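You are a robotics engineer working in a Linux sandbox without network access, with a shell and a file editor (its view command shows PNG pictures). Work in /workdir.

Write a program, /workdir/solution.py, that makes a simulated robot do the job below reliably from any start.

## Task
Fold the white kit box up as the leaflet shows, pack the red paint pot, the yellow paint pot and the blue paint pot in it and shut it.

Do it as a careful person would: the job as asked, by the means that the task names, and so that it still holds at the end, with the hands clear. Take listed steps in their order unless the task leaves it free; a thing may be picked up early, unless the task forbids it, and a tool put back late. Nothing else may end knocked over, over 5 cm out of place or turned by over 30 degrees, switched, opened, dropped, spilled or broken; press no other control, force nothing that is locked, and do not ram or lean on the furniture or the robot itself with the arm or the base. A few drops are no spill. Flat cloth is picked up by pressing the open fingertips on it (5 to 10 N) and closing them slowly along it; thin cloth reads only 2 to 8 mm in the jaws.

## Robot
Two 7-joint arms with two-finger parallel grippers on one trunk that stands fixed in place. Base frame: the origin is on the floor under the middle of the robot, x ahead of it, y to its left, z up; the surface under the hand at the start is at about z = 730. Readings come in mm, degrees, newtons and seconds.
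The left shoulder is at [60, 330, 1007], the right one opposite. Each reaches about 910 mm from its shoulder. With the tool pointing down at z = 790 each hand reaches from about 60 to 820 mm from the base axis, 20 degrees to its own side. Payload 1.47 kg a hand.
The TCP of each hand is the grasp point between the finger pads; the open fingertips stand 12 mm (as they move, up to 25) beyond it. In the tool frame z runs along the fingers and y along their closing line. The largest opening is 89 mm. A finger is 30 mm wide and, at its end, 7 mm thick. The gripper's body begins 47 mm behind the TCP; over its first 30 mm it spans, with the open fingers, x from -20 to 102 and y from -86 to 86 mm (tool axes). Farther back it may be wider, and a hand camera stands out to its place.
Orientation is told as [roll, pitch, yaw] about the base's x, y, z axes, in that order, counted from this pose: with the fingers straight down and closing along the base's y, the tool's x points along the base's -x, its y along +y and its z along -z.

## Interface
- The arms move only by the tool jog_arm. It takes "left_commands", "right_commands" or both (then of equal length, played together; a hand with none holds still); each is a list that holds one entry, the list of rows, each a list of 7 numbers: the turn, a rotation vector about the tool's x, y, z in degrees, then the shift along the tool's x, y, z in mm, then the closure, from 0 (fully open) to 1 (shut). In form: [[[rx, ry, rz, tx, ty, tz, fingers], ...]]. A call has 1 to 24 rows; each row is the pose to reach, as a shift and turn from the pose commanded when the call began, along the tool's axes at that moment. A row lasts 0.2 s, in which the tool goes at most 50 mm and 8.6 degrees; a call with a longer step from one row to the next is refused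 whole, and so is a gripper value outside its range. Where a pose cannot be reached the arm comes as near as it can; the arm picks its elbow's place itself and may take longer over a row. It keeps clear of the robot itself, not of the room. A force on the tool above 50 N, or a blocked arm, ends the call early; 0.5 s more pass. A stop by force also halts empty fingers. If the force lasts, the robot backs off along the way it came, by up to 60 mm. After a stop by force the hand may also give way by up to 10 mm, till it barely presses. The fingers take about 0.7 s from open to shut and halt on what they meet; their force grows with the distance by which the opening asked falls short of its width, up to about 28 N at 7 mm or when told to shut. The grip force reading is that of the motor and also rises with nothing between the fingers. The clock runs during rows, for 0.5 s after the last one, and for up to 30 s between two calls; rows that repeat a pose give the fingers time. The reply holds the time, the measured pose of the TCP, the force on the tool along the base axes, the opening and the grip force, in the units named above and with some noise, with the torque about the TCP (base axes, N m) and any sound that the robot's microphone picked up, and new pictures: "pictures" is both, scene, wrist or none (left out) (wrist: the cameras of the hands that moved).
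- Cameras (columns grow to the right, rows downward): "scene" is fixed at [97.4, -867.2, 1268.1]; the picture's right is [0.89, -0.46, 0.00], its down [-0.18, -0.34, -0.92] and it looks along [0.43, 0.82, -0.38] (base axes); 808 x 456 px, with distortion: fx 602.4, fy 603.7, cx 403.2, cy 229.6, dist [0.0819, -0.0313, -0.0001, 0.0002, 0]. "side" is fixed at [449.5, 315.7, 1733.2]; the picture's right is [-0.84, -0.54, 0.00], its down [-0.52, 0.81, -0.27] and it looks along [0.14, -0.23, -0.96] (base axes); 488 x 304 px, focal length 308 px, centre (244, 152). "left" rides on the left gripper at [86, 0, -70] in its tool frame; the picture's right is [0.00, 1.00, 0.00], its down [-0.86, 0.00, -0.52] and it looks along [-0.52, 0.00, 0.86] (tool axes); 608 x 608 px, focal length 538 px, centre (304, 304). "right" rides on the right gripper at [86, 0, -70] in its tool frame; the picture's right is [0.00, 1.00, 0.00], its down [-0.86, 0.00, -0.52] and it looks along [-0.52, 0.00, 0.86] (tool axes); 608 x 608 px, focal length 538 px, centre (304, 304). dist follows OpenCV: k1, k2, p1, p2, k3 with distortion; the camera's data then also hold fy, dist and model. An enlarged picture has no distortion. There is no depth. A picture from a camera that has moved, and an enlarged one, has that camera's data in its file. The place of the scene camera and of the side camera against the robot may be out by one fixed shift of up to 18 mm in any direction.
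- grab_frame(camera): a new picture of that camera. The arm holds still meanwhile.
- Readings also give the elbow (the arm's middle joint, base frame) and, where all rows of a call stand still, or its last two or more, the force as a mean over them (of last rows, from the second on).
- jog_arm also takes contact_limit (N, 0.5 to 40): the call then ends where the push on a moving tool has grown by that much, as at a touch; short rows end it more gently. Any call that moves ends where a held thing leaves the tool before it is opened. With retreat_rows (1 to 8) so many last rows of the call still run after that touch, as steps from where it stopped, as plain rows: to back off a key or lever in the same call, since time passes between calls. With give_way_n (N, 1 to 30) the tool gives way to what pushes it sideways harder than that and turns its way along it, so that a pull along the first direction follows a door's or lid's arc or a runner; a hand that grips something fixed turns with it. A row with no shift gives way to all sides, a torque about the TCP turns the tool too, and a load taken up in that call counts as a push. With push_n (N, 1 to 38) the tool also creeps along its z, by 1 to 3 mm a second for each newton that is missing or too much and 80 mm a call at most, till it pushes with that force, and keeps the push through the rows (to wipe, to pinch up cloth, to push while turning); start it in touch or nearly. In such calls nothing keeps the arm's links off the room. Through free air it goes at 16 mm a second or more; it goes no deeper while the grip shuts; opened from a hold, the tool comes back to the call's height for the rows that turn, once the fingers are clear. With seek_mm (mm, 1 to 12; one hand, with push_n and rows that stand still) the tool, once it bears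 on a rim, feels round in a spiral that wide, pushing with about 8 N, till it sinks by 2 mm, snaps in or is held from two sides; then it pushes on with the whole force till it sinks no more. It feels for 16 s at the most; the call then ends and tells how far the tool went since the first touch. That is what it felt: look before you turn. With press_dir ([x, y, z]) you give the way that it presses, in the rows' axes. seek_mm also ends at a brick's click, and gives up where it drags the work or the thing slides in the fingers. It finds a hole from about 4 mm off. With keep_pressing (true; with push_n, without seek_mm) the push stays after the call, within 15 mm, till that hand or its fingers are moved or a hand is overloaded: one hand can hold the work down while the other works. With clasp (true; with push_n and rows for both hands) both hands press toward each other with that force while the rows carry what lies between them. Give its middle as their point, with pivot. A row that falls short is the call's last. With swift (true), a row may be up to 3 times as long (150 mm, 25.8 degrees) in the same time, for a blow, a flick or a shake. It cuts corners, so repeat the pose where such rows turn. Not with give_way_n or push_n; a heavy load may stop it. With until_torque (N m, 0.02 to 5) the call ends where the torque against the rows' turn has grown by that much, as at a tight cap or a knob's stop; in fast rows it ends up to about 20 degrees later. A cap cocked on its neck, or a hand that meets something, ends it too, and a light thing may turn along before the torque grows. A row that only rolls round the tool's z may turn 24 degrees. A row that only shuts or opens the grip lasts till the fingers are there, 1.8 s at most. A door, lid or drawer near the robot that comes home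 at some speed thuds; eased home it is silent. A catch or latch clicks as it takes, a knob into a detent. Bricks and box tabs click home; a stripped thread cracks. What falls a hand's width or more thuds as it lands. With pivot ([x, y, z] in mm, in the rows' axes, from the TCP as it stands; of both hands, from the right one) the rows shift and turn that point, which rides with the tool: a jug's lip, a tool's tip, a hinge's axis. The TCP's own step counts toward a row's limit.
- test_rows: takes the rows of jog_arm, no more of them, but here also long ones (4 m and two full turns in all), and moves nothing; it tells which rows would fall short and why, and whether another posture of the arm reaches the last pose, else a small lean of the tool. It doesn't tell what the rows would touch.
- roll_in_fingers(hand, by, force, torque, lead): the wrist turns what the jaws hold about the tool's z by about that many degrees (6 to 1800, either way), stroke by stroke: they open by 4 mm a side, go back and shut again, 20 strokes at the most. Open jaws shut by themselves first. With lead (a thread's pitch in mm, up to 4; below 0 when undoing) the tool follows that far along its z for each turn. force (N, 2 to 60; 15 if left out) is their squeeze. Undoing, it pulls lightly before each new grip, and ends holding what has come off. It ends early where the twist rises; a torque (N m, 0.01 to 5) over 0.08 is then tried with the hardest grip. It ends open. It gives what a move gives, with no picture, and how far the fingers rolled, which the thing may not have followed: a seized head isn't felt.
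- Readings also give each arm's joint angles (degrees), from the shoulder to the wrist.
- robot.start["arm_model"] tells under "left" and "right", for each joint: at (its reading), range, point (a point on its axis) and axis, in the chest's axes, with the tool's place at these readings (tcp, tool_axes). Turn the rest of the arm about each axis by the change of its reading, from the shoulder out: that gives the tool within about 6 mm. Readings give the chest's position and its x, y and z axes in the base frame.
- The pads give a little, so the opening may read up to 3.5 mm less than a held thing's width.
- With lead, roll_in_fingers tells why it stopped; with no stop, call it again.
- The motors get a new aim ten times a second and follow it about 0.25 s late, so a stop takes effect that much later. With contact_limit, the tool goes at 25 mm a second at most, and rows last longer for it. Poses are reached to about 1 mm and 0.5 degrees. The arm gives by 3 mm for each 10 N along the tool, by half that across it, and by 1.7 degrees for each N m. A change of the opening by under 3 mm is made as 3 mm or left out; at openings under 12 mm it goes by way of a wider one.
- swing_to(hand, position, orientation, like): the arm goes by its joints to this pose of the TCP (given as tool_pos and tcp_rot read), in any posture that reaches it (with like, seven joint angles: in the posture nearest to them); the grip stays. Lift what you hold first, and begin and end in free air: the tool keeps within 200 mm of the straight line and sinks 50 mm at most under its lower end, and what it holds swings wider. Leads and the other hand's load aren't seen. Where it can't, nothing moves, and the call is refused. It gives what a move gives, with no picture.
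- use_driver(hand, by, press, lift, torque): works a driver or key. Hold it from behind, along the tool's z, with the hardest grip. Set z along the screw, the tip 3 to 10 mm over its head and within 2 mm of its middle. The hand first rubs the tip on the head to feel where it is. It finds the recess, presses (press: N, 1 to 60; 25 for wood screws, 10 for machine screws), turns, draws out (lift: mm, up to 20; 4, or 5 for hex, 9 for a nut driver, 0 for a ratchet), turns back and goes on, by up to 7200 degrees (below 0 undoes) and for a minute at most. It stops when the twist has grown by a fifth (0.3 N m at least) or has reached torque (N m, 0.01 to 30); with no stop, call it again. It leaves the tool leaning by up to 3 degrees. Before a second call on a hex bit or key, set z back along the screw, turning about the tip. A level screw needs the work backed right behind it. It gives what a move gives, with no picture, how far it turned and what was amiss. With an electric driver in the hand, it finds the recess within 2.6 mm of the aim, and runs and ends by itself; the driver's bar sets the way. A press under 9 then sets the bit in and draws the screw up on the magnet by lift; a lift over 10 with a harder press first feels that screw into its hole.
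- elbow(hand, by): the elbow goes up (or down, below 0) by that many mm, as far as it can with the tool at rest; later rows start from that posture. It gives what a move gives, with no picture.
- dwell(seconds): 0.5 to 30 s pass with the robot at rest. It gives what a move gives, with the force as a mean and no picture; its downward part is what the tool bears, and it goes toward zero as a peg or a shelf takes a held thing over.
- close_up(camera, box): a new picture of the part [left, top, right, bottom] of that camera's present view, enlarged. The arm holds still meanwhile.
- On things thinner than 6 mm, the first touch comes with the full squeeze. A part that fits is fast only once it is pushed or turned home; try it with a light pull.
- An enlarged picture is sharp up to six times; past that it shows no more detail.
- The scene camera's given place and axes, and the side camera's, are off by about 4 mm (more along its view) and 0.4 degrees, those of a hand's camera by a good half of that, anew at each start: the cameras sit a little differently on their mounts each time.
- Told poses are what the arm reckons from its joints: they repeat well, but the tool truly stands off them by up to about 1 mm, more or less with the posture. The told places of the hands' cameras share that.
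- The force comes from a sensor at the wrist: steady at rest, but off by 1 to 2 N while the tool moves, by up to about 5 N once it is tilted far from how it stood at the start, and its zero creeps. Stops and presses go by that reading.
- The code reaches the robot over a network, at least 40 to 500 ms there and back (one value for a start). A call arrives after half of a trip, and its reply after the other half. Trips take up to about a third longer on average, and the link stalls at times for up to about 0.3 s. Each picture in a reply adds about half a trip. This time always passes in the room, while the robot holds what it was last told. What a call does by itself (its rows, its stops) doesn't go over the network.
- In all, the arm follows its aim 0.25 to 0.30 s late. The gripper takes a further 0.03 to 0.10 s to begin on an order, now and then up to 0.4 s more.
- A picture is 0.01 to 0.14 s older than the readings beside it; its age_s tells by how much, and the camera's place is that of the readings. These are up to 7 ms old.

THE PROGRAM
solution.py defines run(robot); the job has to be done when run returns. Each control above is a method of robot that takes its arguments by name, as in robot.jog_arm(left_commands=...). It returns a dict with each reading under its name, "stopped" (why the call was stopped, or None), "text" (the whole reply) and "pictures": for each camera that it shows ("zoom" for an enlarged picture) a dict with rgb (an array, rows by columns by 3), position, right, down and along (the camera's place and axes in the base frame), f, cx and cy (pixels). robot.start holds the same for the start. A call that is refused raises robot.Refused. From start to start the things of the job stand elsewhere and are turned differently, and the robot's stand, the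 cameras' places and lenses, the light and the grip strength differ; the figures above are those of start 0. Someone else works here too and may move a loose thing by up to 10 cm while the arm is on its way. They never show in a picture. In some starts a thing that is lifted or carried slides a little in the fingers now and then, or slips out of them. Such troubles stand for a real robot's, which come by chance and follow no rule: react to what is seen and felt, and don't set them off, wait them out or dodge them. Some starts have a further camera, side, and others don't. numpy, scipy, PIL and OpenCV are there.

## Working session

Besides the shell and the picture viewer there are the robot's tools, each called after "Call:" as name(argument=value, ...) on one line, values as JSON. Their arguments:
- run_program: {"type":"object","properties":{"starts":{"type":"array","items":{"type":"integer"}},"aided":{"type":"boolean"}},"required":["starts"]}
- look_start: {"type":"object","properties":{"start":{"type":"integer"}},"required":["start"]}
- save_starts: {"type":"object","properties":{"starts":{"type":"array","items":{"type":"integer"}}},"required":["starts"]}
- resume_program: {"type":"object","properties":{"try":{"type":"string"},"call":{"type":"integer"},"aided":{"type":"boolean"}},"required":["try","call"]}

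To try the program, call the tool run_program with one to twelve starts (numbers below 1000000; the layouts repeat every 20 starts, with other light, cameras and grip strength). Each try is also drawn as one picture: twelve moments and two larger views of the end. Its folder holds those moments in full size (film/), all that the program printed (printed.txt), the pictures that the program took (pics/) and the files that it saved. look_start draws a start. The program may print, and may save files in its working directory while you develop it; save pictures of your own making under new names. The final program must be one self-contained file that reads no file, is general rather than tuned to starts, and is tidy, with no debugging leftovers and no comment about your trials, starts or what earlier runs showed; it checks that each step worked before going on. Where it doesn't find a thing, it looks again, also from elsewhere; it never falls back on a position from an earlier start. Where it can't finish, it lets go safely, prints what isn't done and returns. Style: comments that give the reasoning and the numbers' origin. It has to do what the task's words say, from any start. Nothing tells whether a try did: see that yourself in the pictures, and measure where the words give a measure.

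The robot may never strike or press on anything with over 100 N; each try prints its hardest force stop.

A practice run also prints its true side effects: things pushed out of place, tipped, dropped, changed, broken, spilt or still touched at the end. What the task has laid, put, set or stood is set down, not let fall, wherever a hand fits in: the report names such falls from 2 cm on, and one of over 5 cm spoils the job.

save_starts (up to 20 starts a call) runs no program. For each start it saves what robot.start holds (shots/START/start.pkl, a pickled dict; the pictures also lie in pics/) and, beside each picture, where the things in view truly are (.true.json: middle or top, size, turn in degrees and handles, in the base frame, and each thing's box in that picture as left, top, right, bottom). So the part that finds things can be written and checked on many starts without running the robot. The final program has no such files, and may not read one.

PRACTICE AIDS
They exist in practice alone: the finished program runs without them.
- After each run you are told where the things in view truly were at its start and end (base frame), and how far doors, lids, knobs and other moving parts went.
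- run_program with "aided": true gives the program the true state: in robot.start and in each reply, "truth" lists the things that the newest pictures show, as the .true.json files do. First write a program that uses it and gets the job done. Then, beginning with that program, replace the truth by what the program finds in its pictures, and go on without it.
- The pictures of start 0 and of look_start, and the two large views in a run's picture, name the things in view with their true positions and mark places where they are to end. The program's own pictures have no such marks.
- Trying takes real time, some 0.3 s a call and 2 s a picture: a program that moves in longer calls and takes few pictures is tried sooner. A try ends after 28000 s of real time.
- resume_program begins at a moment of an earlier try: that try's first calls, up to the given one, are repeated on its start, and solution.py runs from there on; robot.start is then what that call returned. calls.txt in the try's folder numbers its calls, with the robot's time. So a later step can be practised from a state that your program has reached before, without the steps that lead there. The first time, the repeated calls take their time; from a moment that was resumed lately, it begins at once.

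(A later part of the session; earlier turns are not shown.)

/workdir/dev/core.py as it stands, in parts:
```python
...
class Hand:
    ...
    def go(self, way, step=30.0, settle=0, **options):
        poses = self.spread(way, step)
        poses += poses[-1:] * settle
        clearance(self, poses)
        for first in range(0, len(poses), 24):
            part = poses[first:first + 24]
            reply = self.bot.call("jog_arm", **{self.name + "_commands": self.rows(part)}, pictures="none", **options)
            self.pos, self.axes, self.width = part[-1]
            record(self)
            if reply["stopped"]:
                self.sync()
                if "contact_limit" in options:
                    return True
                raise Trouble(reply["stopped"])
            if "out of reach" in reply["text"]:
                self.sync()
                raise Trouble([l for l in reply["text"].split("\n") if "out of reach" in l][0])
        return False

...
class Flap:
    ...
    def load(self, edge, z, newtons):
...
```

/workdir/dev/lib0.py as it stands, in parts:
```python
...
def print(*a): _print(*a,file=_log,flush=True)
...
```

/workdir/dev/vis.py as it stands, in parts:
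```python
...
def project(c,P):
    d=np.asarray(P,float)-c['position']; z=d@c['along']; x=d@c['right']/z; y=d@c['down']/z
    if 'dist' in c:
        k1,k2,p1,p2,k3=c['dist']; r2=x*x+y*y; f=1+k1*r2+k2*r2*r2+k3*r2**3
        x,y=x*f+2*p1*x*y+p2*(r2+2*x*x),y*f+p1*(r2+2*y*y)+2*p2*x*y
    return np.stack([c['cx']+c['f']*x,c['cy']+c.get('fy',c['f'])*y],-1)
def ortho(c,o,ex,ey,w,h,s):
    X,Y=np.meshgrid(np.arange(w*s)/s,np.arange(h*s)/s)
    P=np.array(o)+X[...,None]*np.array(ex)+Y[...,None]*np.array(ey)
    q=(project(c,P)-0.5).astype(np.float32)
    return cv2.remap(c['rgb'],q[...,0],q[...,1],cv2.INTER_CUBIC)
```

```bash
cd /workdir && cat dev/e.py && echo ------------ && cat dev/e_front.py
```

```text
def lid_point(C,D,r,E=None,s=0.0):
    """v, z on the outside of lid or flap, and the outward normal."""
    c,t=np.radians(C),np.radians(C+D)
    p=np.array([86.5+53.1*np.cos(c)+r*np.cos(t),1.35+53.1*np.sin(c)+r*np.sin(t)])
    if E is not None:
        t+=np.radians(E); p+=s*np.array([np.cos(t),np.sin(t)])
    n=np.array([np.sin(t),-np.cos(t)])
    return p+1.35*n,n
def finger(P,p,n,lean,W,hand_side,u=0.0,bias=0.0):
    """The upper finger of a leaning hand touches p."""
    axes=P.tool(180*hand_side,lean*hand_side,-2)
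    l=np.radians(lean); up=np.array([-hand_side*np.cos(l),np.sin(l)])
    thick=6.0
    pad=p-min(0.0,thick*up@n)*n if False else (p if up@n>0 else p-thick*up)
    mid=pad-up*W/2
    return P.point(u,*mid)+bias,axes,W
def start_lid(P):
    bot=P.worker.bot
    peek=lambda tag='peek': zoom(bot,P.point(0,100,70),tag,half=160)
    L,R=P.worker,P.holder
    ax=P.tool(-180,0,-45); spot=P.point(-15,-83,31)
    R.go([(P.point(-15,-83,110),ax,36.0)],45)
    R.go([(spot,ax,36.0)],20); R.go([(spot,ax,0.0)],settle=4)
    la=P.tool(180,37,-2)
    L.go([(P.point(0,365,100),la,0.0),(P.point(0,365,10),la,0.0)],40)
    piv=P.point(0,-87.8,0); rot=turn(P.axes[:,0],9)
    R.go([(piv+rot@(spot-piv),rot@ax,0.0)],2,settle=1)
    L.go([(P.point(0,305,10),la,0.0),(P.point(0,285,35),la,0.0)],20)
    R.go([(spot,ax,0.0)],2,settle=1)
    peek('level')
    on=lambda C,D: finger(P,*lid_point(C,D,143),37,0.0,1)
    L.go([on(C,0) for C in range(20,91,10)]+[on(90,D) for D in (10,20,30,36)],20,settle=1)
    log(L.force(),R.force()); peek('over')
    L.go([on(90,D) for D in (20,0)]+[on(C,0) for C in (75,60,45,30)]+[(P.point(0,310,110),la,0.0)],30)
    R.go([(spot,ax,36.0)],settle=3); R.shift(80*UP)
    peek('rest')
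def shut(P):
    bot=P.worker.bot
    peek=lambda tag='peek': zoom(bot,P.point(0,0,70),tag,half=110)
    L,R=P.worker,P.holder
    out=np.array([-1.0,0.0])
    push=lambda v,z: finger(P,np.array([v,z]),out,52,40.0,-1)
    R.go([push(-120,130),push(-120,46),push(-88.5,46)],25)
    on=lambda C,D,r,lean=31,bias=0.0: finger(P,*lid_point(C,D,r),lean,62.0,1,bias=bias)
    L.go([on(25,10,130)]+[on(C,15,130) for C in (35,50,60,70,80,90)]+[on(90,D,r) for D,r in ((25,125),(35,115),(45,95),(53,75),(60,60),(66,57))],15,settle=1)
    log(L.force(),R.force()); peek('over')
    def tuck(D,E,s,newtons):
        p,n=lid_point(90,D,163.7,E,s)
        return finger(P,p,n,52,40.0,-1,bias=-R.give()@(newtons*(P.axes@[0,*n])))
    R.go([push(-125,50),push(-130,110),tuck(66,45,32,0)],20,settle=1)
    log(L.force(),R.force()); peek('ready')
    for part in ([(66,58,32,0),(66,70,32,2)],[(66,80,31,3.5),(67,90,30,5)],[(68,100,29,5.5),(69,110,28,6)],[(73,110,28,6),(76,110,28,6)],[(79,108,27,6)]):
        R.go([tuck(*p) for p in part],6,settle=1)
        log(part[-1],L.force(),R.force()); peek()
    def astride(D,newtons):
        p,n=lid_point(90,D,57)
        d=p-[88.3,47]
        return on(90,D,57,np.degrees(np.arctan2(d[1],-d[0])),-L.give()@(newtons*UP))
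    L.go([astride(D,3) for D in (72,79)],5,settle=1)
    log('left follows',L.force(),R.force()); peek()
    R.shift(-20*P.axes[:,1],5,settle=1)
    log('right off',L.force(),R.force()); peek()
    R.go([push(-110,46),push(-88.5,46)],12)
    L.go([astride(D,n) for D,n in ((83,4),(87,5),(91,6),(92,10))],3,settle=1)
    log('down',L.force(),R.force()); peek()
    bot.call('dwell',seconds=12)
    L.shift(10*UP+3*P.axes[:,1],3); L.shift(60*UP,20)
    R.shift(-40*P.axes[:,1]+30*UP)
    peek('free')
    bot.call('dwell',seconds=10); peek('10 s')
    bot.call('dwell',seconds=20); peek('30 s')
def run(robot):
    global PEEK
    bot=Bot(robot)
    c,yaw=true_pose(truth(robot.start))
    P=Place(bot,c,yaw,-1)
    try:
        h=P.holder
        h.shift(h.give()@h.force()+8*UP,5); h.shift(90*UP); h.sync()
        park(Place(bot,c,yaw))
        h=P.worker; h.width=7.0
        h.shift(h.give()@(h.force()-[0,0,2])+5*UP,5,settle=1); h.sync()
        log('unloaded',h.force())
        h.go([(h.aim(),h.axes,0.0)],settle=3)
        h.shift(np.array([-10,115-c[1],0.0]),16,settle=1)
        log('slid',h.force())
        h.go([(h.aim(),h.axes,36.0)],settle=3)
        h.shift(70*UP)
        c,yaw=true_pose(zoom(bot,P.point(0,100,30),'slid'))
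        P=Place(bot,c,yaw)
        PEEK=lambda tag='peek': zoom(bot,P.point(0,240,20),tag)
        hold(P,-20,195,33,9*P.axes[:,1])
        P.worker.go([(P.point(20,330,140),P.tool(190),0.0)],45)
        raise_flap(P.worker,P.point(35,303.3,0),P.axes[:,1],45.7,P.tool(270),100,36,0.5,-20*P.axes[:,0])
        PEEK('flap')
        for sign in (1,-1):
            P.worker.go([(P.point(0,330,140),P.tool(180),0.0)],45)
            P.holder.release(10)
            hold(P,-sign*35,195,33,-7*sign*P.axes[:,0])
            raise_flap(P.worker,P.point(sign*91.9,268,0),sign*P.axes[:,0],44.6,P.tool(180),166,35,3,-12*P.axes[:,1])
            PEEK('wing')
        P.worker.go([(P.point(0,330,140),P.tool(180),0.0)],45)
        P.holder.release()
        c,yaw=true_pose(PEEK('done'))
        P=Place(bot,c,yaw)
        start_lid(P)
        shut(P)
    except Trouble as e:
        log('TROUBLE',e)
------------
def chain(a,b):
    t=np.radians([a,a+b/2,a+b]); L=np.array([53.1,7.0,51.4])
    return L@np.cos(t)+1.35*np.sin(t[2]), 1.35+L@np.sin(t)-1.35*np.cos(t[2])
def nudge(place, sign):
    hand=place.worker
    axes=hand.lean_to_reach([place.point(sign*140,-20,30)],place.tool(180))
    out=sign*place.axes[:,0]
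    corners=np.array([(x*HALF_WIDE,y*HALF_THICK,-h) for x in (1,-1) for y in (1,-1) for h in (0,16)])@axes.T
    touch=place.point(sign*97.0,40,38)-out*(corners@out).min()
    hand.go([(touch+30*out+55*UP,axes,0.0),(touch+30*out,axes,0.0)],40)
    hand.go([(touch,axes,0.0)],8,settle=1)
    log('   nudge',hand.force())
    hand.go([(touch+15*out,axes,0.0),(touch+15*out+55*UP,axes,0.0)],25)
class PadFlap(Flap):
    def __init__(self, hand, hinge, out, length, axes):
        self.hand, self.hinge, self.out, self.length = hand, hinge, out, length
        self.across = np.cross(UP, out)
        self.axes = turn(self.across, 3.0) @ turn(out, 0.6) @ axes
        self.W=80.0
        y=self.axes[:,1]; self.pad=y*np.sign(y@out)*self.W/2
        self.nose=3.5
    def at(self,a,z,bias=0.0):
        return self.hinge+self.out*a+UP*z-self.pad+bias,self.axes,self.W
    def where(self):
        tip=self.hand.tip()+self.pad-self.hinge
        return tip@self.out,tip[2]
def run(robot):
    global PEEK
    bot=Bot(robot)
    c,yaw=true_pose(truth(robot.start))
    P=Place(bot,c,yaw,-1)
    peek=lambda tag='peek': zoom(bot,P.point(0,130,40),tag,cam='side',half=70)
    try:
        h=P.holder
        h.shift(h.give()@(15*UP)+8*UP,5); h.shift(90*UP); h.sync()
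        hold(P,0,-50,30,-4*P.axes[:,1])
        for sign in (1,-1): nudge(P,sign)
        hand=P.worker
        flap=Flap(hand,P.point(0,86.5,0),P.axes[:,1],111.5,P.tool(90))
        at=flap.at
        flap.probe()
        peek('probed')
        edge,bias=flap.load(111.5,flap.floor-0.6,10.0)
        give=hand.give()
        pre=flap.felt()@flap.out
        def on(b,f):
            x,z=chain(0,b); t=np.radians(b-min(b/3,17))
            return at(edge-111.5+x,flap.floor+z,bias-give@((f*np.cos(t)-pre)*flap.out+f*np.sin(t)*UP))
        hand.go([on(*p) for p in [(3,11),(8,13),(14,15),(20,16),(27,17),(34,17),(41,17),(48,16),(55,15),(62,15)]],8,settle=1)
        log('   lift',flap.felt(),np.array(flap.where()))
        hand.go([on(55,6),at(100,42),at(125,42)],12)
        peek('rest')
        hinge=flap.hinge+flap.out*(edge-111.5+0.8)+UP*flap.floor
        def pose(a,z,lean,W):
            axes=P.tool(180,lean)
            return hinge+flap.out*(a+W/2*np.cos(np.radians(lean)))+UP*(z-W/2*np.sin(np.radians(lean))),axes,W
        hinge=hinge+35*P.axes[:,0]
        hand.go([at(125,60),pose(128,60,37,0),pose(128,6,37,0)],20,settle=1)
        flap.free=hand.force()
        for part in ([(106,6,37,0),(92,16,37,0),(78,32,37,0),(62,50,37,0),(42,66,37,0),(20,78,37,0),(0,84,37,0),(-18,84,37,20),(-32,76,37,40)],[(-40,66,37,55),(-43,56,37,56),
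                     (-43,47,30,51),(-39,38,21,44),(-33,30,12,36),(-26,26,4,28),(-18,26,0,20)]):
            hand.go([pose(*p) for p in part],10,settle=1)
            log('   roll',part[-1],flap.felt(),hand.read('width'),hand.read('finger_force')); peek()
        axes=P.tool(180,0,-45)
        mid=hinge-3.5*flap.out
        hand.go([(mid+30*UP,P.tool(180,0,-20),20.0),(mid+28*UP,axes,20.0)],10,settle=1)
        log('   leant',flap.felt(),hand.read('width'),hand.read('finger_force')); peek()
        hand.go([(mid+28*UP,axes,0.0)],10,settle=5)
        log('   shut',flap.felt(),hand.read('width'),hand.read('finger_force')); peek()
        hand.go([(mid+28*UP,axes,7.0)],10,settle=3)
        log('   light',flap.felt(),hand.read('width'),hand.read('finger_force')); peek()
        flap.free=hand.force()
        for k in range(12):
            hand.shift(-4*UP,4,settle=1)
            log('   down',flap.felt(),hand.tip()-mid,hand.read('moment'),hand.read('width'),hand.read('finger_force')); peek()
            if flap.felt()[2]>37 or hand.tip()[2]-mid[2]<15: break
        zoom(bot,mid+40*UP)
        hand.go([(hand.tip()+5*UP,axes,40.0)],10,settle=3)
        peek('open')
    except Trouble as e:
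        log('TROUBLE',e)
```

```bash
cd /workdir && cat dev/e_wings.py && echo ------------ && cat dev/e_lid0.py && echo ----------- && sed -n '/^def run/,$p' runs/021_start6/solution.py && cat dev/vis.py dev/mont.py dev/kin.py
```

```text
def run(robot):
    global PEEK
    bot=Bot(robot)
    c,yaw=true_pose(truth(robot.start))
    P=Place(bot,c,yaw,-1)
    try:
        h=P.holder
        h.shift(h.give()@h.force()+8*UP,5); h.shift(90*UP); h.sync()
        park(Place(bot,c,yaw))
        h=P.worker; h.width=7.0
        h.shift(h.give()@(h.force()-[0,0,2])+5*UP,5,settle=1); h.sync()
        log('unloaded',h.force())
        h.go([(h.aim(),h.axes,0.0)],settle=3)
        h.shift(np.array([-10,115-c[1],0.0]),16,settle=1)
        log('slid',h.force())
        h.go([(h.aim(),h.axes,36.0)],settle=3)
        h.shift(70*UP)
        c,yaw=true_pose(zoom(bot,P.point(0,100,30),'slid'))
        P=Place(bot,c,yaw)
        PEEK=lambda tag='peek': zoom(bot,P.point(0,240,20),tag)
        hold(P,-20,195,33,7*P.axes[:,1])
        P.worker.go([(P.point(20,330,140),P.tool(190),0.0)],45)
        raise_flap(P.worker,P.point(35,303.3,0),P.axes[:,1],45.7,P.tool(270),168,36,4,-20*P.axes[:,0])
        PEEK('flap')
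        for sign in (1,-1):
            P.worker.go([(P.point(0,330,140),P.tool(180),0.0)],45)
            P.holder.release(10)
            hold(P,-sign*35,195,33,-7*sign*P.axes[:,0])
            raise_flap(P.worker,P.point(sign*91.9,268,0),sign*P.axes[:,0],44.6,P.tool(180),166,35,3,-12*P.axes[:,1])
            PEEK('wing')
        P.worker.go([(P.point(0,330,140),P.tool(180),0.0)],45)
        P.holder.release()
        PEEK('done')
    except Trouble as e:
        log('TROUBLE',e)
------------
def on_lid(P,C,D,r,axes,clear=0.0):
    c,t=np.radians(C),np.radians(C+D)
    normal=P.axes@[0,np.sin(t),-np.cos(t)]
    spot=P.point(0,86.5+53.1*np.cos(c)+r*np.cos(t),1.35+53.1*np.sin(c)+r*np.sin(t))
    corners=np.array([(x*HALF_WIDE,y*HALF_THICK,0) for x in (1,-1) for y in (1,-1)])@axes.T
    return spot+normal*(1.35+clear-(corners@normal).min()),axes,0.0
def run(robot):
    bot=Bot(robot)
    T=truth(robot.start); c,yaw=true_pose(T)
    P=Place(bot,c,yaw)
    peek=lambda tag='peek': zoom(bot,P.point(0,100,70),tag,half=160)
    L,R=P.worker,P.holder
    try:
        ax=P.tool(-180,0,-45); spot=P.point(-15,-83,31)
        R.go([(P.point(-15,-83,110),ax,36.0)],45)
        R.go([(spot,ax,36.0)],20); R.go([(spot,ax,0.0)],settle=4)
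        la=P.tool(180,37,-2)
        L.go([(P.point(0,345,100),la,0.0),(P.point(0,345,10),la,0.0)],40)
        piv=P.point(0,-87.8,0); rot=turn(P.axes[:,0],9)
        R.go([(piv+rot@(spot-piv),rot@ax,0.0)],2,settle=1)
        peek('tilted')
        L.go([(P.point(0,290,10),la,0.0),(P.point(0,268,35),la,0.0)],20)
        R.go([(spot,ax,0.0)],2,settle=1)
        peek('level')
        L.go([on_lid(P,C,0,128,la) for C in range(20,91,10)],20,settle=1)
        log(L.force(),R.force()); peek('up')
        L.go([on_lid(P,90,D,128,la) for D in (10,20,30,38)],15,settle=1)
        log(L.force(),R.force()); peek('over')
        L.go([on_lid(P,90,D,128,la) for D in (20,0)]+[on_lid(P,C,0,128,la) for C in (75,60,45)]+[(P.point(0,300,150),la,0.0)],30)
        R.go([(spot,ax,36.0)],settle=3); R.shift(80*UP)
        T=peek('rest')
        T=truth(robot.grab_frame(camera='scene'))
        c,yaw=true_pose(T); P=Place(bot,c,yaw)
        for name,(u,v) in zip(('yellow','blue','red'),((45,30),(-45,30),(0,-28))):
            p=np.array(T[name+' paint pot']['centre'],float); p[2]=TABLE
            q=P.point(u,v,CARD)
            d=p-SHOULDER['right']; head=np.degrees(np.arctan2(d[1],d[0]))
            ax=R.lean_to_reach([p+10*UP,q+80*UP],P.tool(-100))
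            grip=ax[:,2]*0+UP*(5+HALF_WIDE*abs(ax[2,0])+35*abs(ax[2,1]))
            R.go([(p+100*UP,ax,75.0)],45); R.go([(p+grip,ax,75.0)],25); R.go([(p+grip,ax,30.0)],settle=4)
            log('pot',R.read('width'),R.force())
            R.go([(p+grip+68*UP,ax,30.0),(q+grip+65*UP,ax,30.0)],30,settle=1); log('  carried',R.read('width'),R.force())
            R.go([(q+grip+10*UP,ax,30.0)],20); R.go([(q+grip-0.5*UP,ax,30.0)],5,settle=1); log('  set',R.force())
            R.go([(q+grip,ax,56.0)],settle=3); R.shift(80*UP)
        peek('packed')
        ra=P.tool(-180,-45)
        R.go([(P.point(0,-120,110),ra,0.0),(P.point(0,-120,42),ra,0.0),(P.point(0,-93,42),ra,0.0)],25)
        L.go([on_lid(P,25,10,135,la)]+[on_lid(P,C,15,135,la) for C in (35,50,60,70,80,90)],20,settle=1)
        log(L.force(),R.force()); peek('up')
        for part in ((30,40,50),(60,68),(74,80),(85,90)):
            L.go([on_lid(P,90,D,135,la) for D in part],10,settle=1)
            log(part,L.force(),R.force()); peek()
        for k in range(4):
            L.shift(-3*UP,settle=1); log(L.force()); peek()
        L.shift(20*UP,4,settle=1); peek('eased')
        L.shift(60*UP,10,settle=1); peek('free')
    except Trouble as e:
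        log('TROUBLE',e)
-----------
def run(robot):
    global PEEK
    bot=Bot(robot)
    c,yaw=true_pose(truth(robot.start))
    n,edge,yc=layout(c)
    try:
        P=Place(bot,c,yaw)
        park(Place(bot,c,yaw,-1))
        fold_side(P,-1)
        park(Place(bot,c,yaw,-1))
        slide(P,P.point(-98,0,20),P.tool(90),np.array([edge+125.0,yc]),-yaw)
        c,yaw=true_pose(zoom(bot,np.array([edge+125.0,yc,760]),'slid'))
        P=Place(bot,c,yaw)
        fold_side(P,1)
        c,yaw=true_pose(zoom(bot,P.point(0,0,30),'folded'))
        for side in (1,-1):
            P=Place(bot,c,yaw,side)
            park(P)
            hold(P,0,-55,15)
            PEEK=(lambda p: zoom(bot,p,'peek')) if side>0 else None
            for sign in (1,-1):
                fold_ear(P,sign,172,0.5 if side>0 else 3)
            park(P)
            if side>0: P.holder.release()
            c,yaw=true_pose(zoom(bot,P.point(0,0,30),'ears'))
        P=Place(bot,c,yaw,-1)
        PEEK=lambda p: zoom(bot,p,'peek')
        raise_front(P)
    except Trouble as e:
        log('TROUBLE',e)
import json,numpy as np,cv2
from PIL import Image
def load(f):
    d=json.load(open(f[:-4]+'.json')); d={k:(np.array(v) if isinstance(v,list) else v) for k,v in d.items()}
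    d['rgb']=np.array(Image.open(f).convert('RGB')); return d
def project(c,P):
    d=np.asarray(P,float)-c['position']; z=d@c['along']; x=d@c['right']/z; y=d@c['down']/z
    if 'dist' in c:
        k1,k2,p1,p2,k3=c['dist']; r2=x*x+y*y; f=1+k1*r2+k2*r2*r2+k3*r2**3
        x,y=x*f+2*p1*x*y+p2*(r2+2*x*x),y*f+p1*(r2+2*y*y)+2*p2*x*y
    return np.stack([c['cx']+c['f']*x,c['cy']+c.get('fy',c['f'])*y],-1)
def ortho(c,o,ex,ey,w,h,s):
    X,Y=np.meshgrid(np.arange(w*s)/s,np.arange(h*s)/s)
    P=np.array(o)+X[...,None]*np.array(ex)+Y[...,None]*np.array(ey)
    q=(project(c,P)-0.5).astype(np.float32)
    return cv2.remap(c['rgb'],q[...,0],q[...,1],cv2.INTER_CUBIC)
import sys,glob
from PIL import Image, ImageDraw
# usage: mont.py cols width files...
cols=int(sys.argv[1]); W=int(sys.argv[2]); fs=sys.argv[3:]
ims=[Image.open(f).convert('RGB') for f in fs]
ims=[im.resize((W,int(im.size[1]*W/im.size[0])),Image.LANCZOS) for im in ims]
rows=[ims[i:i+cols] for i in range(0,len(ims),cols)]
H=[max(im.size[1] for im in r) for r in rows]
M=Image.new('RGB',(W*cols,sum(H)))
y=0;k=0
for r,h in zip(rows,H):
    for i,im in enumerate(r):
        M.paste(im,(i*W,y)); ImageDraw.Draw(M).text((i*W+3,y+3),fs[k].split('/')[-1][:-4],fill=(255,255,0)); k+=1
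    y+=h
M.save('/workdir/dev/v.png')
import numpy as np,pickle
from scipy.spatial.transform import Rotation as Rot
S=pickle.load(open('/workdir/shots/0/start.pkl','rb'))
def fk(h,q,M=S['arm_model']):
    m=M[h]; R=np.eye(3); t=np.zeros(3); pts=[]; axs=[]
    for i in range(7):
        a=R@np.array(m['axis'][i]); p=R@np.array(m['point'][i])+t
        pts.append(p); axs.append(a)
        Q=Rot.from_rotvec(a/np.linalg.norm(a)*np.radians(q[i]-m['at'][i])).as_matrix()
        R=Q@R; t=Q@(t-p)+p
    o=np.array([0,0,1007.])
    return R@np.array(m['tcp'])+t+o, R@np.array(m['tool_axes']).T, np.array(pts)+o, np.array(axs)
if __name__=='__main__':
    np.set_printoptions(precision=1,suppress=True)
    for h in ('left','right'):
        p,R,pts,ax=fk(h,np.zeros(7)); print(p,R,pts,ax,sep='\n')
    print(fk('right',[27.1, 27.0, -11.0, 120.2, 8.8, 33.8, -170.2])[0])
```

View /workdir/start0/pics/000_scene.png

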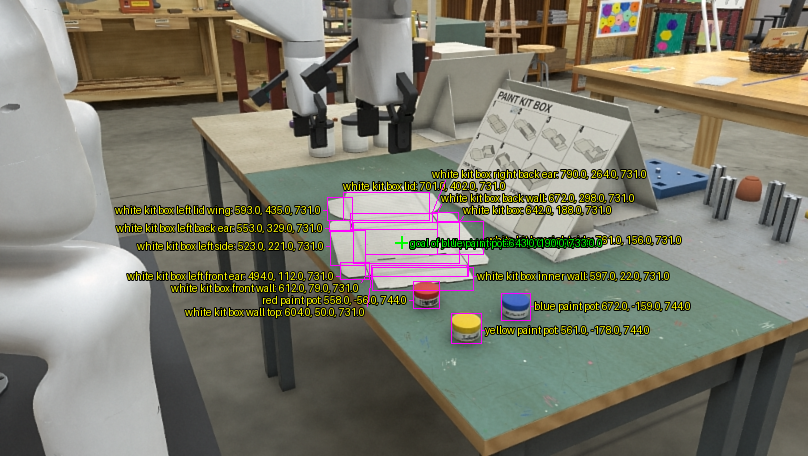

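View /workdir/dev/m_side0.png

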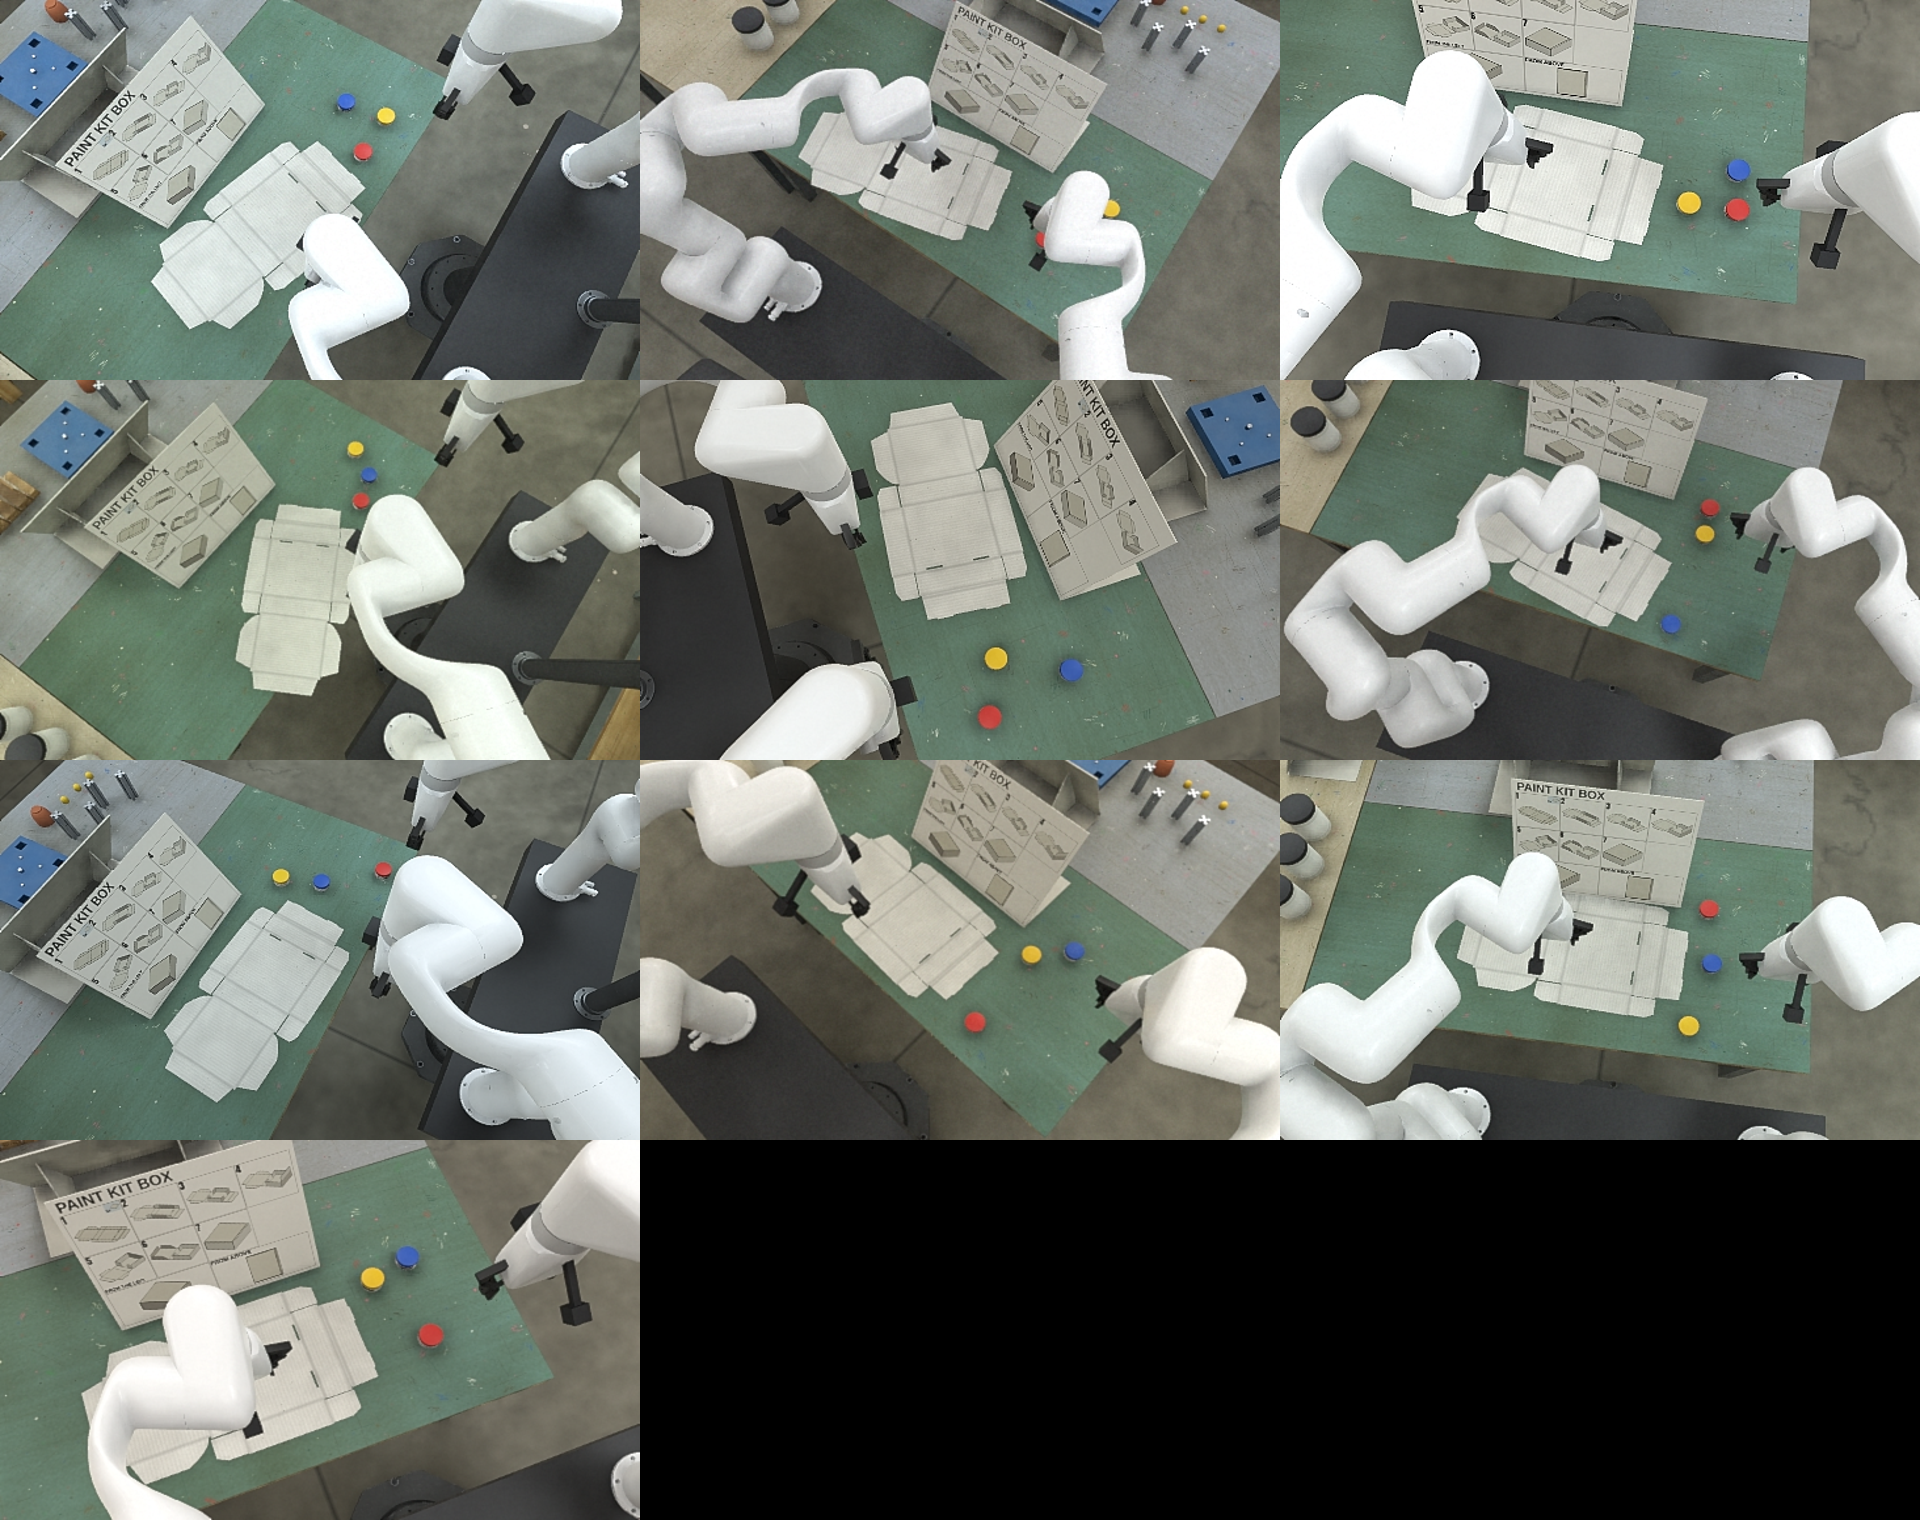

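```bash
cd /workdir && ls shots/0 shots/0/pics && python3 - <<'E'
import json,glob,numpy as np
np.set_printoptions(suppress=True,precision=0)
for n in range(20):
    T={}
    for f in glob.glob(f'shots/{n}/pics/*.true.json'):
        d=json.load(open(f))
        L=d if isinstance(d,list) else d.get('things',d)
        for t in L: T[t['name']]=t
    b=T['white kit box']; c=np.array(b['centre'][:2]); y=np.radians(b['yaw'])
    R=np.array([[np.cos(y),np.sin(y)],[-np.sin(y),np.cos(y)]])
    s=f"{n}: {c} {b['yaw']:.0f} "
    for k in ('red','yellow','blue'):
        p=np.array(T[k+' paint pot']['centre'][:2]); s+=f" {k[0]}{p} uv{R@(p-c)}"
    print(s, [k for k in T if 'kit box' not in k and 'paint pot' not in k])
E
nproc; free -g
```

```text
shots/0:
pics
start.pkl

shots/0/pics:
000_left.json
000_left.png
000_left.true.json
000_right.json
000_right.png
000_right.true.json
000_scene.json
000_scene.png
000_scene.true.json
000_side.json
000_side.png
000_side.true.json
0: [642. 188.] -15  r[558. -56.] uv[ -18. -257.] y[ 561. -178.] uv[  16. -374.] b[ 672. -159.] uv[ 119. -327.] []
1: [494. 240.] 13  r[ 506. -104.] uv[ -66. -338.] y[ 670. -197.] uv[  73. -465.] b[ 554. -210.] uv[ -43. -452.] []
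2: [459. 167.] -9  r[ 435. -197.] uv[  33. -363.] y[438. -99.] uv[  21. -266.] b[ 522. -193.] uv[ 119. -346.] []
3: [551. 110.] 28  r[ 528. -161.] uv[-148. -228.] y[ 638. -298.] uv[-115. -401.] b[ 556. -246.] uv[-163. -317.] []
4: [626. 142.] -6  r[ 568. -282.] uv[ -13. -428.] y[ 621. -173.] uv[  28. -314.] b[ 758. -245.] uv[ 172. -371.] []
5: [480. 170.] -11  r[705. -89.] uv[ 270. -211.] y[628. -98.] uv[ 196. -235.] b[369. -87.] uv[ -60. -273.] []
6: [645. 262.] -5  r[ 518. -146.] uv[ -91. -418.] y[766.   5.] uv[ 143. -245.] b[657. -31.] uv[  37. -291.] []
7: [541. 184.] -3  r[ 442. -100.] uv[ -84. -289.] y[665. -84.] uv[ 138. -261.] b[ 746. -156.] uv[ 223. -329.] []
8: [495.  72.] -3  r[ 639. -172.] uv[ 157. -236.] y[ 330. -146.] uv[-153. -226.] b[ 493. -189.] uv[  12. -261.] []
9: [519. 236.] 0  r[467. -87.] uv[ -52. -323.] y[624. -29.] uv[ 105. -265.] b[ 646. -115.] uv[ 127. -351.] []
10: [460.  92.] 27  r[ 492. -261.] uv[-132. -329.] y[ 347. -288.] uv[-273. -287.] b[ 625. -153.] uv[  36. -293.] []
11: [514. 169.] 4  r[410. -97.] uv[-122. -258.] y[ 524. -170.] uv[ -14. -339.] b[ 613. -211.] uv[  72. -386.] []
12: [476.  37.] -14  r[ 358. -190.] uv[ -60. -249.] y[ 483. -311.] uv[  91. -336.] b[ 553. -226.] uv[ 138. -237.] []
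13: [438. 122.] -11  r[ 655. -100.] uv[ 255. -177.] y[ 509. -224.] uv[ 136. -326.] b[ 657. -233.] uv[ 283. -307.] []
14: [524. 119.] -23  r[ 532. -328.] uv[ 182. -408.] y[ 434. -267.] uv[  68. -390.] b[ 610. -185.] uv[ 198. -246.] []
15: [594. 122.] 5  r[793. -90.] uv[ 180. -229.] y[ 568. -201.] uv[ -54. -320.] b[ 661. -135.] uv[  44. -262.] []
16: [511. 281.] 168  r[ 507. -151.] uv[-86. 423.] y[ 613. -135.] uv[-186.  386.] b[ 705. -179.] uv[-285.  410.] []
17: [600. 121.] 22  r[ 633. -173.] uv[ -80. -285.] y[ 536. -196.] uv[-178. -270.] b[ 714. -263.] uv[ -38. -399.] []
18: [546.  56.] -10  r[ 594. -247.] uv[ 100. -290.] y[ 733. -272.] uv[ 241. -291.] b[ 443. -221.] uv[ -53. -291.] []
19: [550. 205.] -8  r[ 594. -119.] uv[  89. -315.] y[ 692. -222.] uv[ 200. -403.] b[710. -22.] uv[ 190. -203.] []
2
               total        used        free      shared  buff/cache   available
Mem:               3           0           3           0           0           3
Swap:              0           0           0
```

```bash
cd /workdir/dev && cat > geo2.py <<'E'
import pickle,numpy as np,cv2
from vis import *
from PIL import Image
E=[450,300,250,400,400,300,450,350,250,300,300,350,300,300,350,400,350,450,350,400]
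tiles=[]
for n in range(20):
    S=pickle.load(open(f'../shots/{n}/start.pkl','rb'))
    c={k:(np.array(v) if isinstance(v,(list,tuple)) else v) for k,v in S['pictures']['side'].items()}
    e=E[n]
    im=ortho(c,[e+560,850,730],[0,-1,0],[-1,0,0],1350,620,0.35).copy() if False else None
    X,Y=np.meshgrid(np.arange(0,1350,2.8),np.arange(0,620,2.8))
    P=np.stack([e+560-Y,850-X,730+0*X],-1)
    q=(project(c,P)-0.5).astype(np.float32)
    im=cv2.remap(c['rgb'],q[...,0],q[...,1],cv2.INTER_LINEAR)
    for d in (0,350,400): cv2.line(im,(0,int((560-d)/2.8)),(2000,int((560-d)/2.8)),(255,0,0),1)
    for y in (-400,0,400): cv2.line(im,(int((850-y)/2.8),0),(int((850-y)/2.8),999),(0,0,255),1)
    cv2.putText(im,str(n),(5,20),0,0.7,(255,255,0),2)
    tiles.append(im)
M=np.vstack([np.hstack(tiles[i:i+4]) for i in range(0,20,4)])
Image.fromarray(M).save('v.png'); print(M.shape)
E
python3 geo2.py
```

```text
(1110, 1932, 3)
```

View /workdir/dev/v.png

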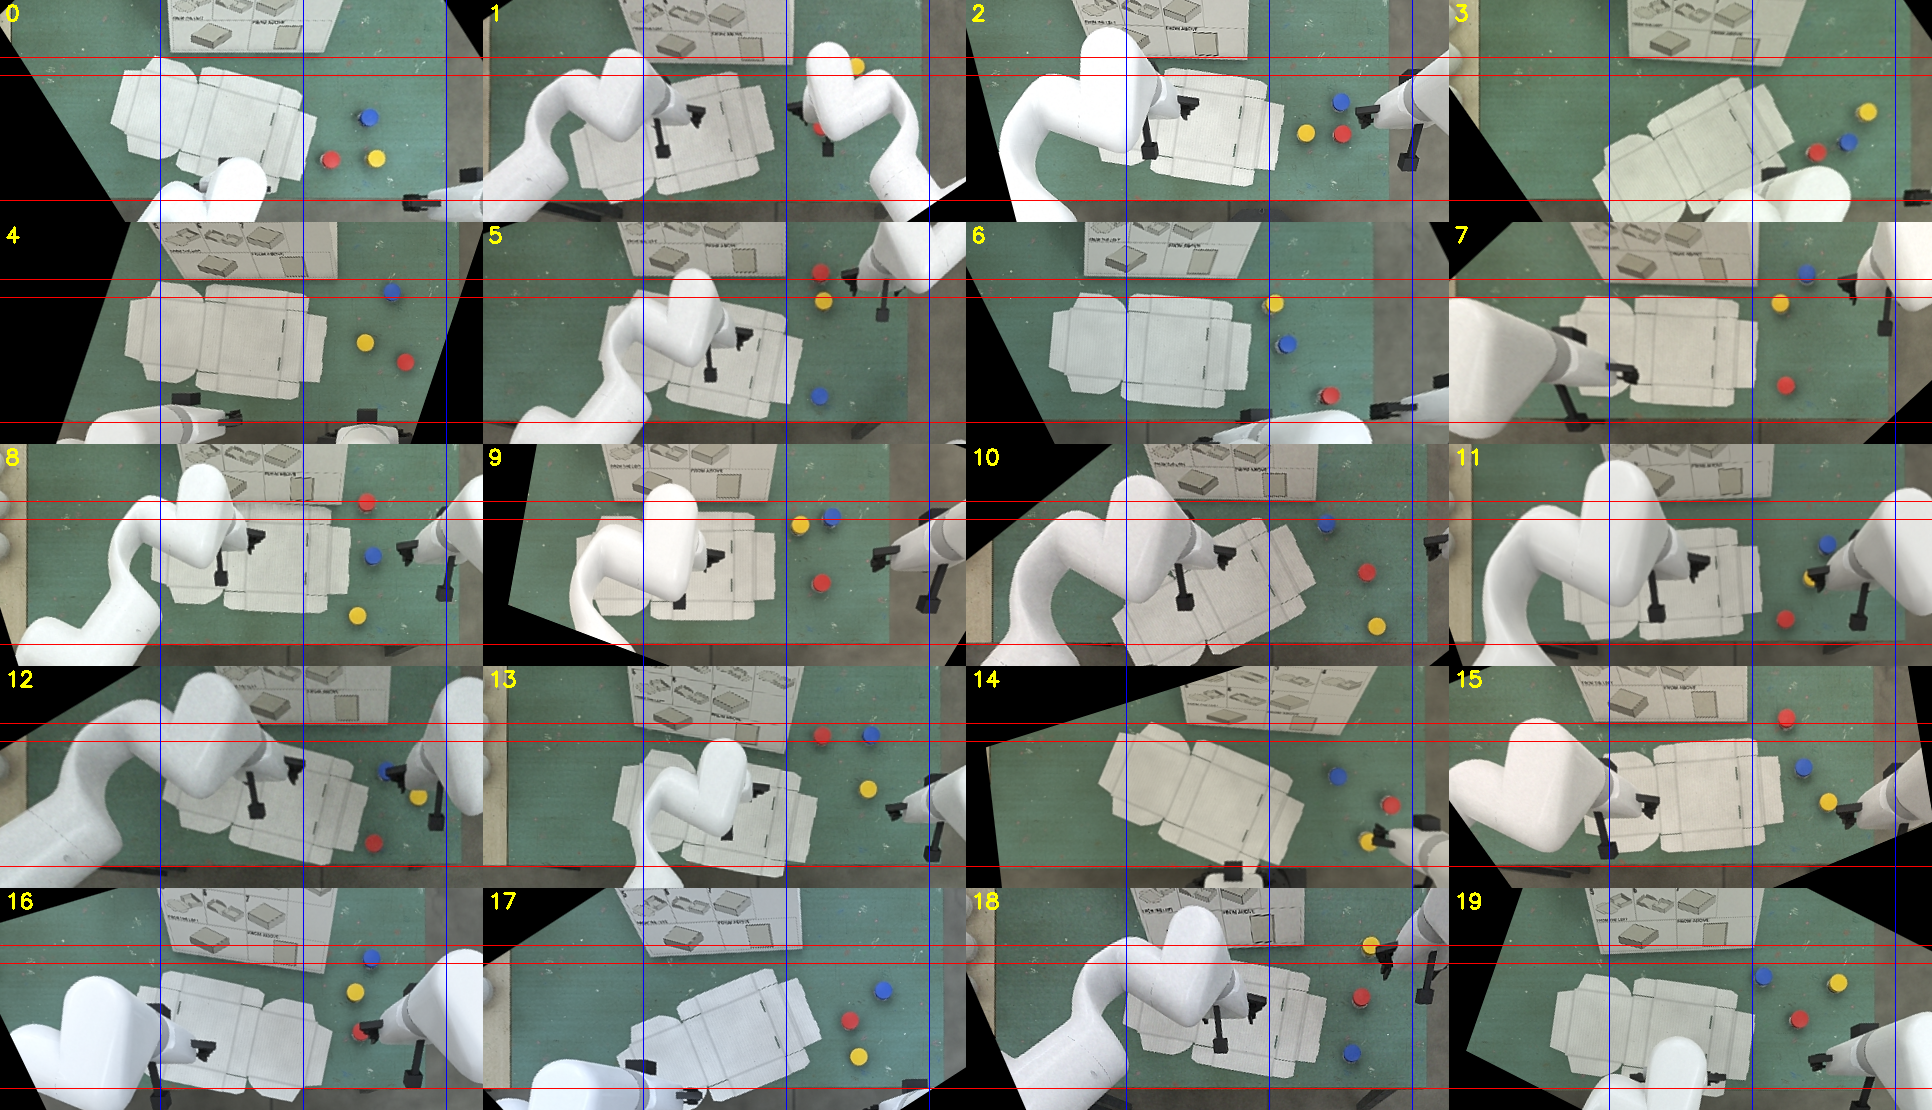

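```bash
cd /workdir/dev && cat rec.py; python3 - <<'E'
import pickle,numpy as np
np.set_printoptions(suppress=True,precision=0,linewidth=160)
S=pickle.load(open('../shots/0/start.pkl','rb'))
for h in ('left','right'): print(h,S['arm_model'][h]['range'])
print(S['pictures']['left'].keys())
for r in ('021_start6','021_start2','034_start6'):
    rows=[l.split() for l in open(f'../runs/{r}/rec.txt')]
    for h in ('left','right'):
        A=np.array([[float(x) for x in l[1:]] for l in rows if l[0]==h])
        q=A[:,9:16]
        print(r,h,'min',q.min(0),'max',q.max(0))
        i=q[:,6].argmin(); print('   q7min at',A[i,3:6],q[i]); i=q[:,6].argmax(); print('   q7max at',A[i,3:6],q[i])
        i=q[:,3].argmin(); print('   q4min at',A[i,3:6],q[i])
E
python3 mont.py 4 480 ../shots/{1,8,13,16}/pics/000_left.png ../shots/{1,8,13,16}/pics/000_right.png
```

```text
import sys,numpy as np
np.set_printoptions(precision=1,suppress=True,linewidth=200)
for l in open(sys.argv[1]).readlines()[-int(sys.argv[2]):]:
    p=l.split(); v=np.array(p[1:],float); print(p[0][0],v[:3],'d',v[3:6]-v[:3],'F',v[6:9],'q',np.round(v[9:16]).astype(int))
left [[-175.0, 175.0], [-116.0, 118.0], [-175.0, 175.0], [-3.0, 181.0], [-175.0, 175.0], [-95.0, 178.0], [-175.0, 175.0]]
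right [[-175.0, 175.0], [-116.0, 118.0], [-175.0, 175.0], [-3.0, 181.0], [-175.0, 175.0], [-95.0, 178.0], [-175.0, 175.0]]
dict_keys(['position', 'right', 'down', 'along', 'f', 'cx', 'cy', 'age_s', 'rgb'])
021_start6 left min [ -51.    3.  -50.   62.  -33.   29. -176.] max [ 21.  62.  53. 148.  33.  69. -61.]
   q7min at [477. 317. 735.] [ -24.   16.   24.  138.  -11.   30. -176.]
   q7max at [476. 215. 750.] [-20.  16.  34. 137. -18.  31. -61.]
   q4min at [744. 221. 739.] [  -7.   62.   30.   62.  -32.   62. -156.]
021_start6 right min [  29.   26.  -14.   56.   -2.   24. -121.] max [ 48.  67.  14. 104.  48.  69. -54.]
   q7min at [713.  94. 760.] [  32.   63.    2.   56.   -2.   43. -121.]
   q7max at [575.  76. 830.] [ 47.  44. -11.  73.   6.  64. -54.]
   q4min at [713.  94. 760.] [  32.   63.    2.   56.   -2.   43. -121.]
021_start2 left min [   7.  -72. -107.  121.  -72.   20. -174.] max [ 91.  27.   4. 181.  14.  85. -55.]
   q7min at [388. 217. 758.] [  38.    0.  -20.  152.    4.   29. -174.]
   q7max at [277. 170. 750.] [ 33. -13.   4. 169.   2.  24. -55.]
   q4min at [545. 176. 738.] [  37.   27.  -19.  121.   12.   33. -169.]
021_start2 right min [  66.  -13.  -49.   96.  -12.   25. -132.] max [101.  41. -24. 140. 103.  51. -46.]
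   q7min at [513.  39. 760.] [  66.   40.  -32.   99.   27.   49. -132.]
   q7max at [390. -68. 859.] [ 89.  -4. -49. 135.  -7.  48. -46.]
   q4min at [458. 108. 760.] [  74.   41.  -32.   96.   27.   50. -123.]
034_start6 left min [-43.  -6.  -2.  72. -12.  23. -88.] max [  2.  54.  33. 152.  39.  68.  83.]
   q7min at [554. 441. 869.] [-34.  13.  23. 115.  -6.  54. -88.]
   q7max at [582. 420. 766.] [ -9.  26.  -0. 113.  -2.  42.  83.]
   q4min at [729. 374. 735.] [-10.  54.  10.  72. -11.  54.   2.]
034_start6 right min [ -9.  29. -65.  52.  27. -17. -46.] max [110.  72.  29. 128.  70.  44.  44.]
   q7min at [559.   5. 756.] [ -4.  40.  28. 112.  70.  34. -46.]
   q7max at [613. 129. 752.] [ 89.  69. -53.  94.  29.  12.  44.]
   q4min at [602. 312. 739.] [47. 72.  1. 52. 56. 22. -3.]
```

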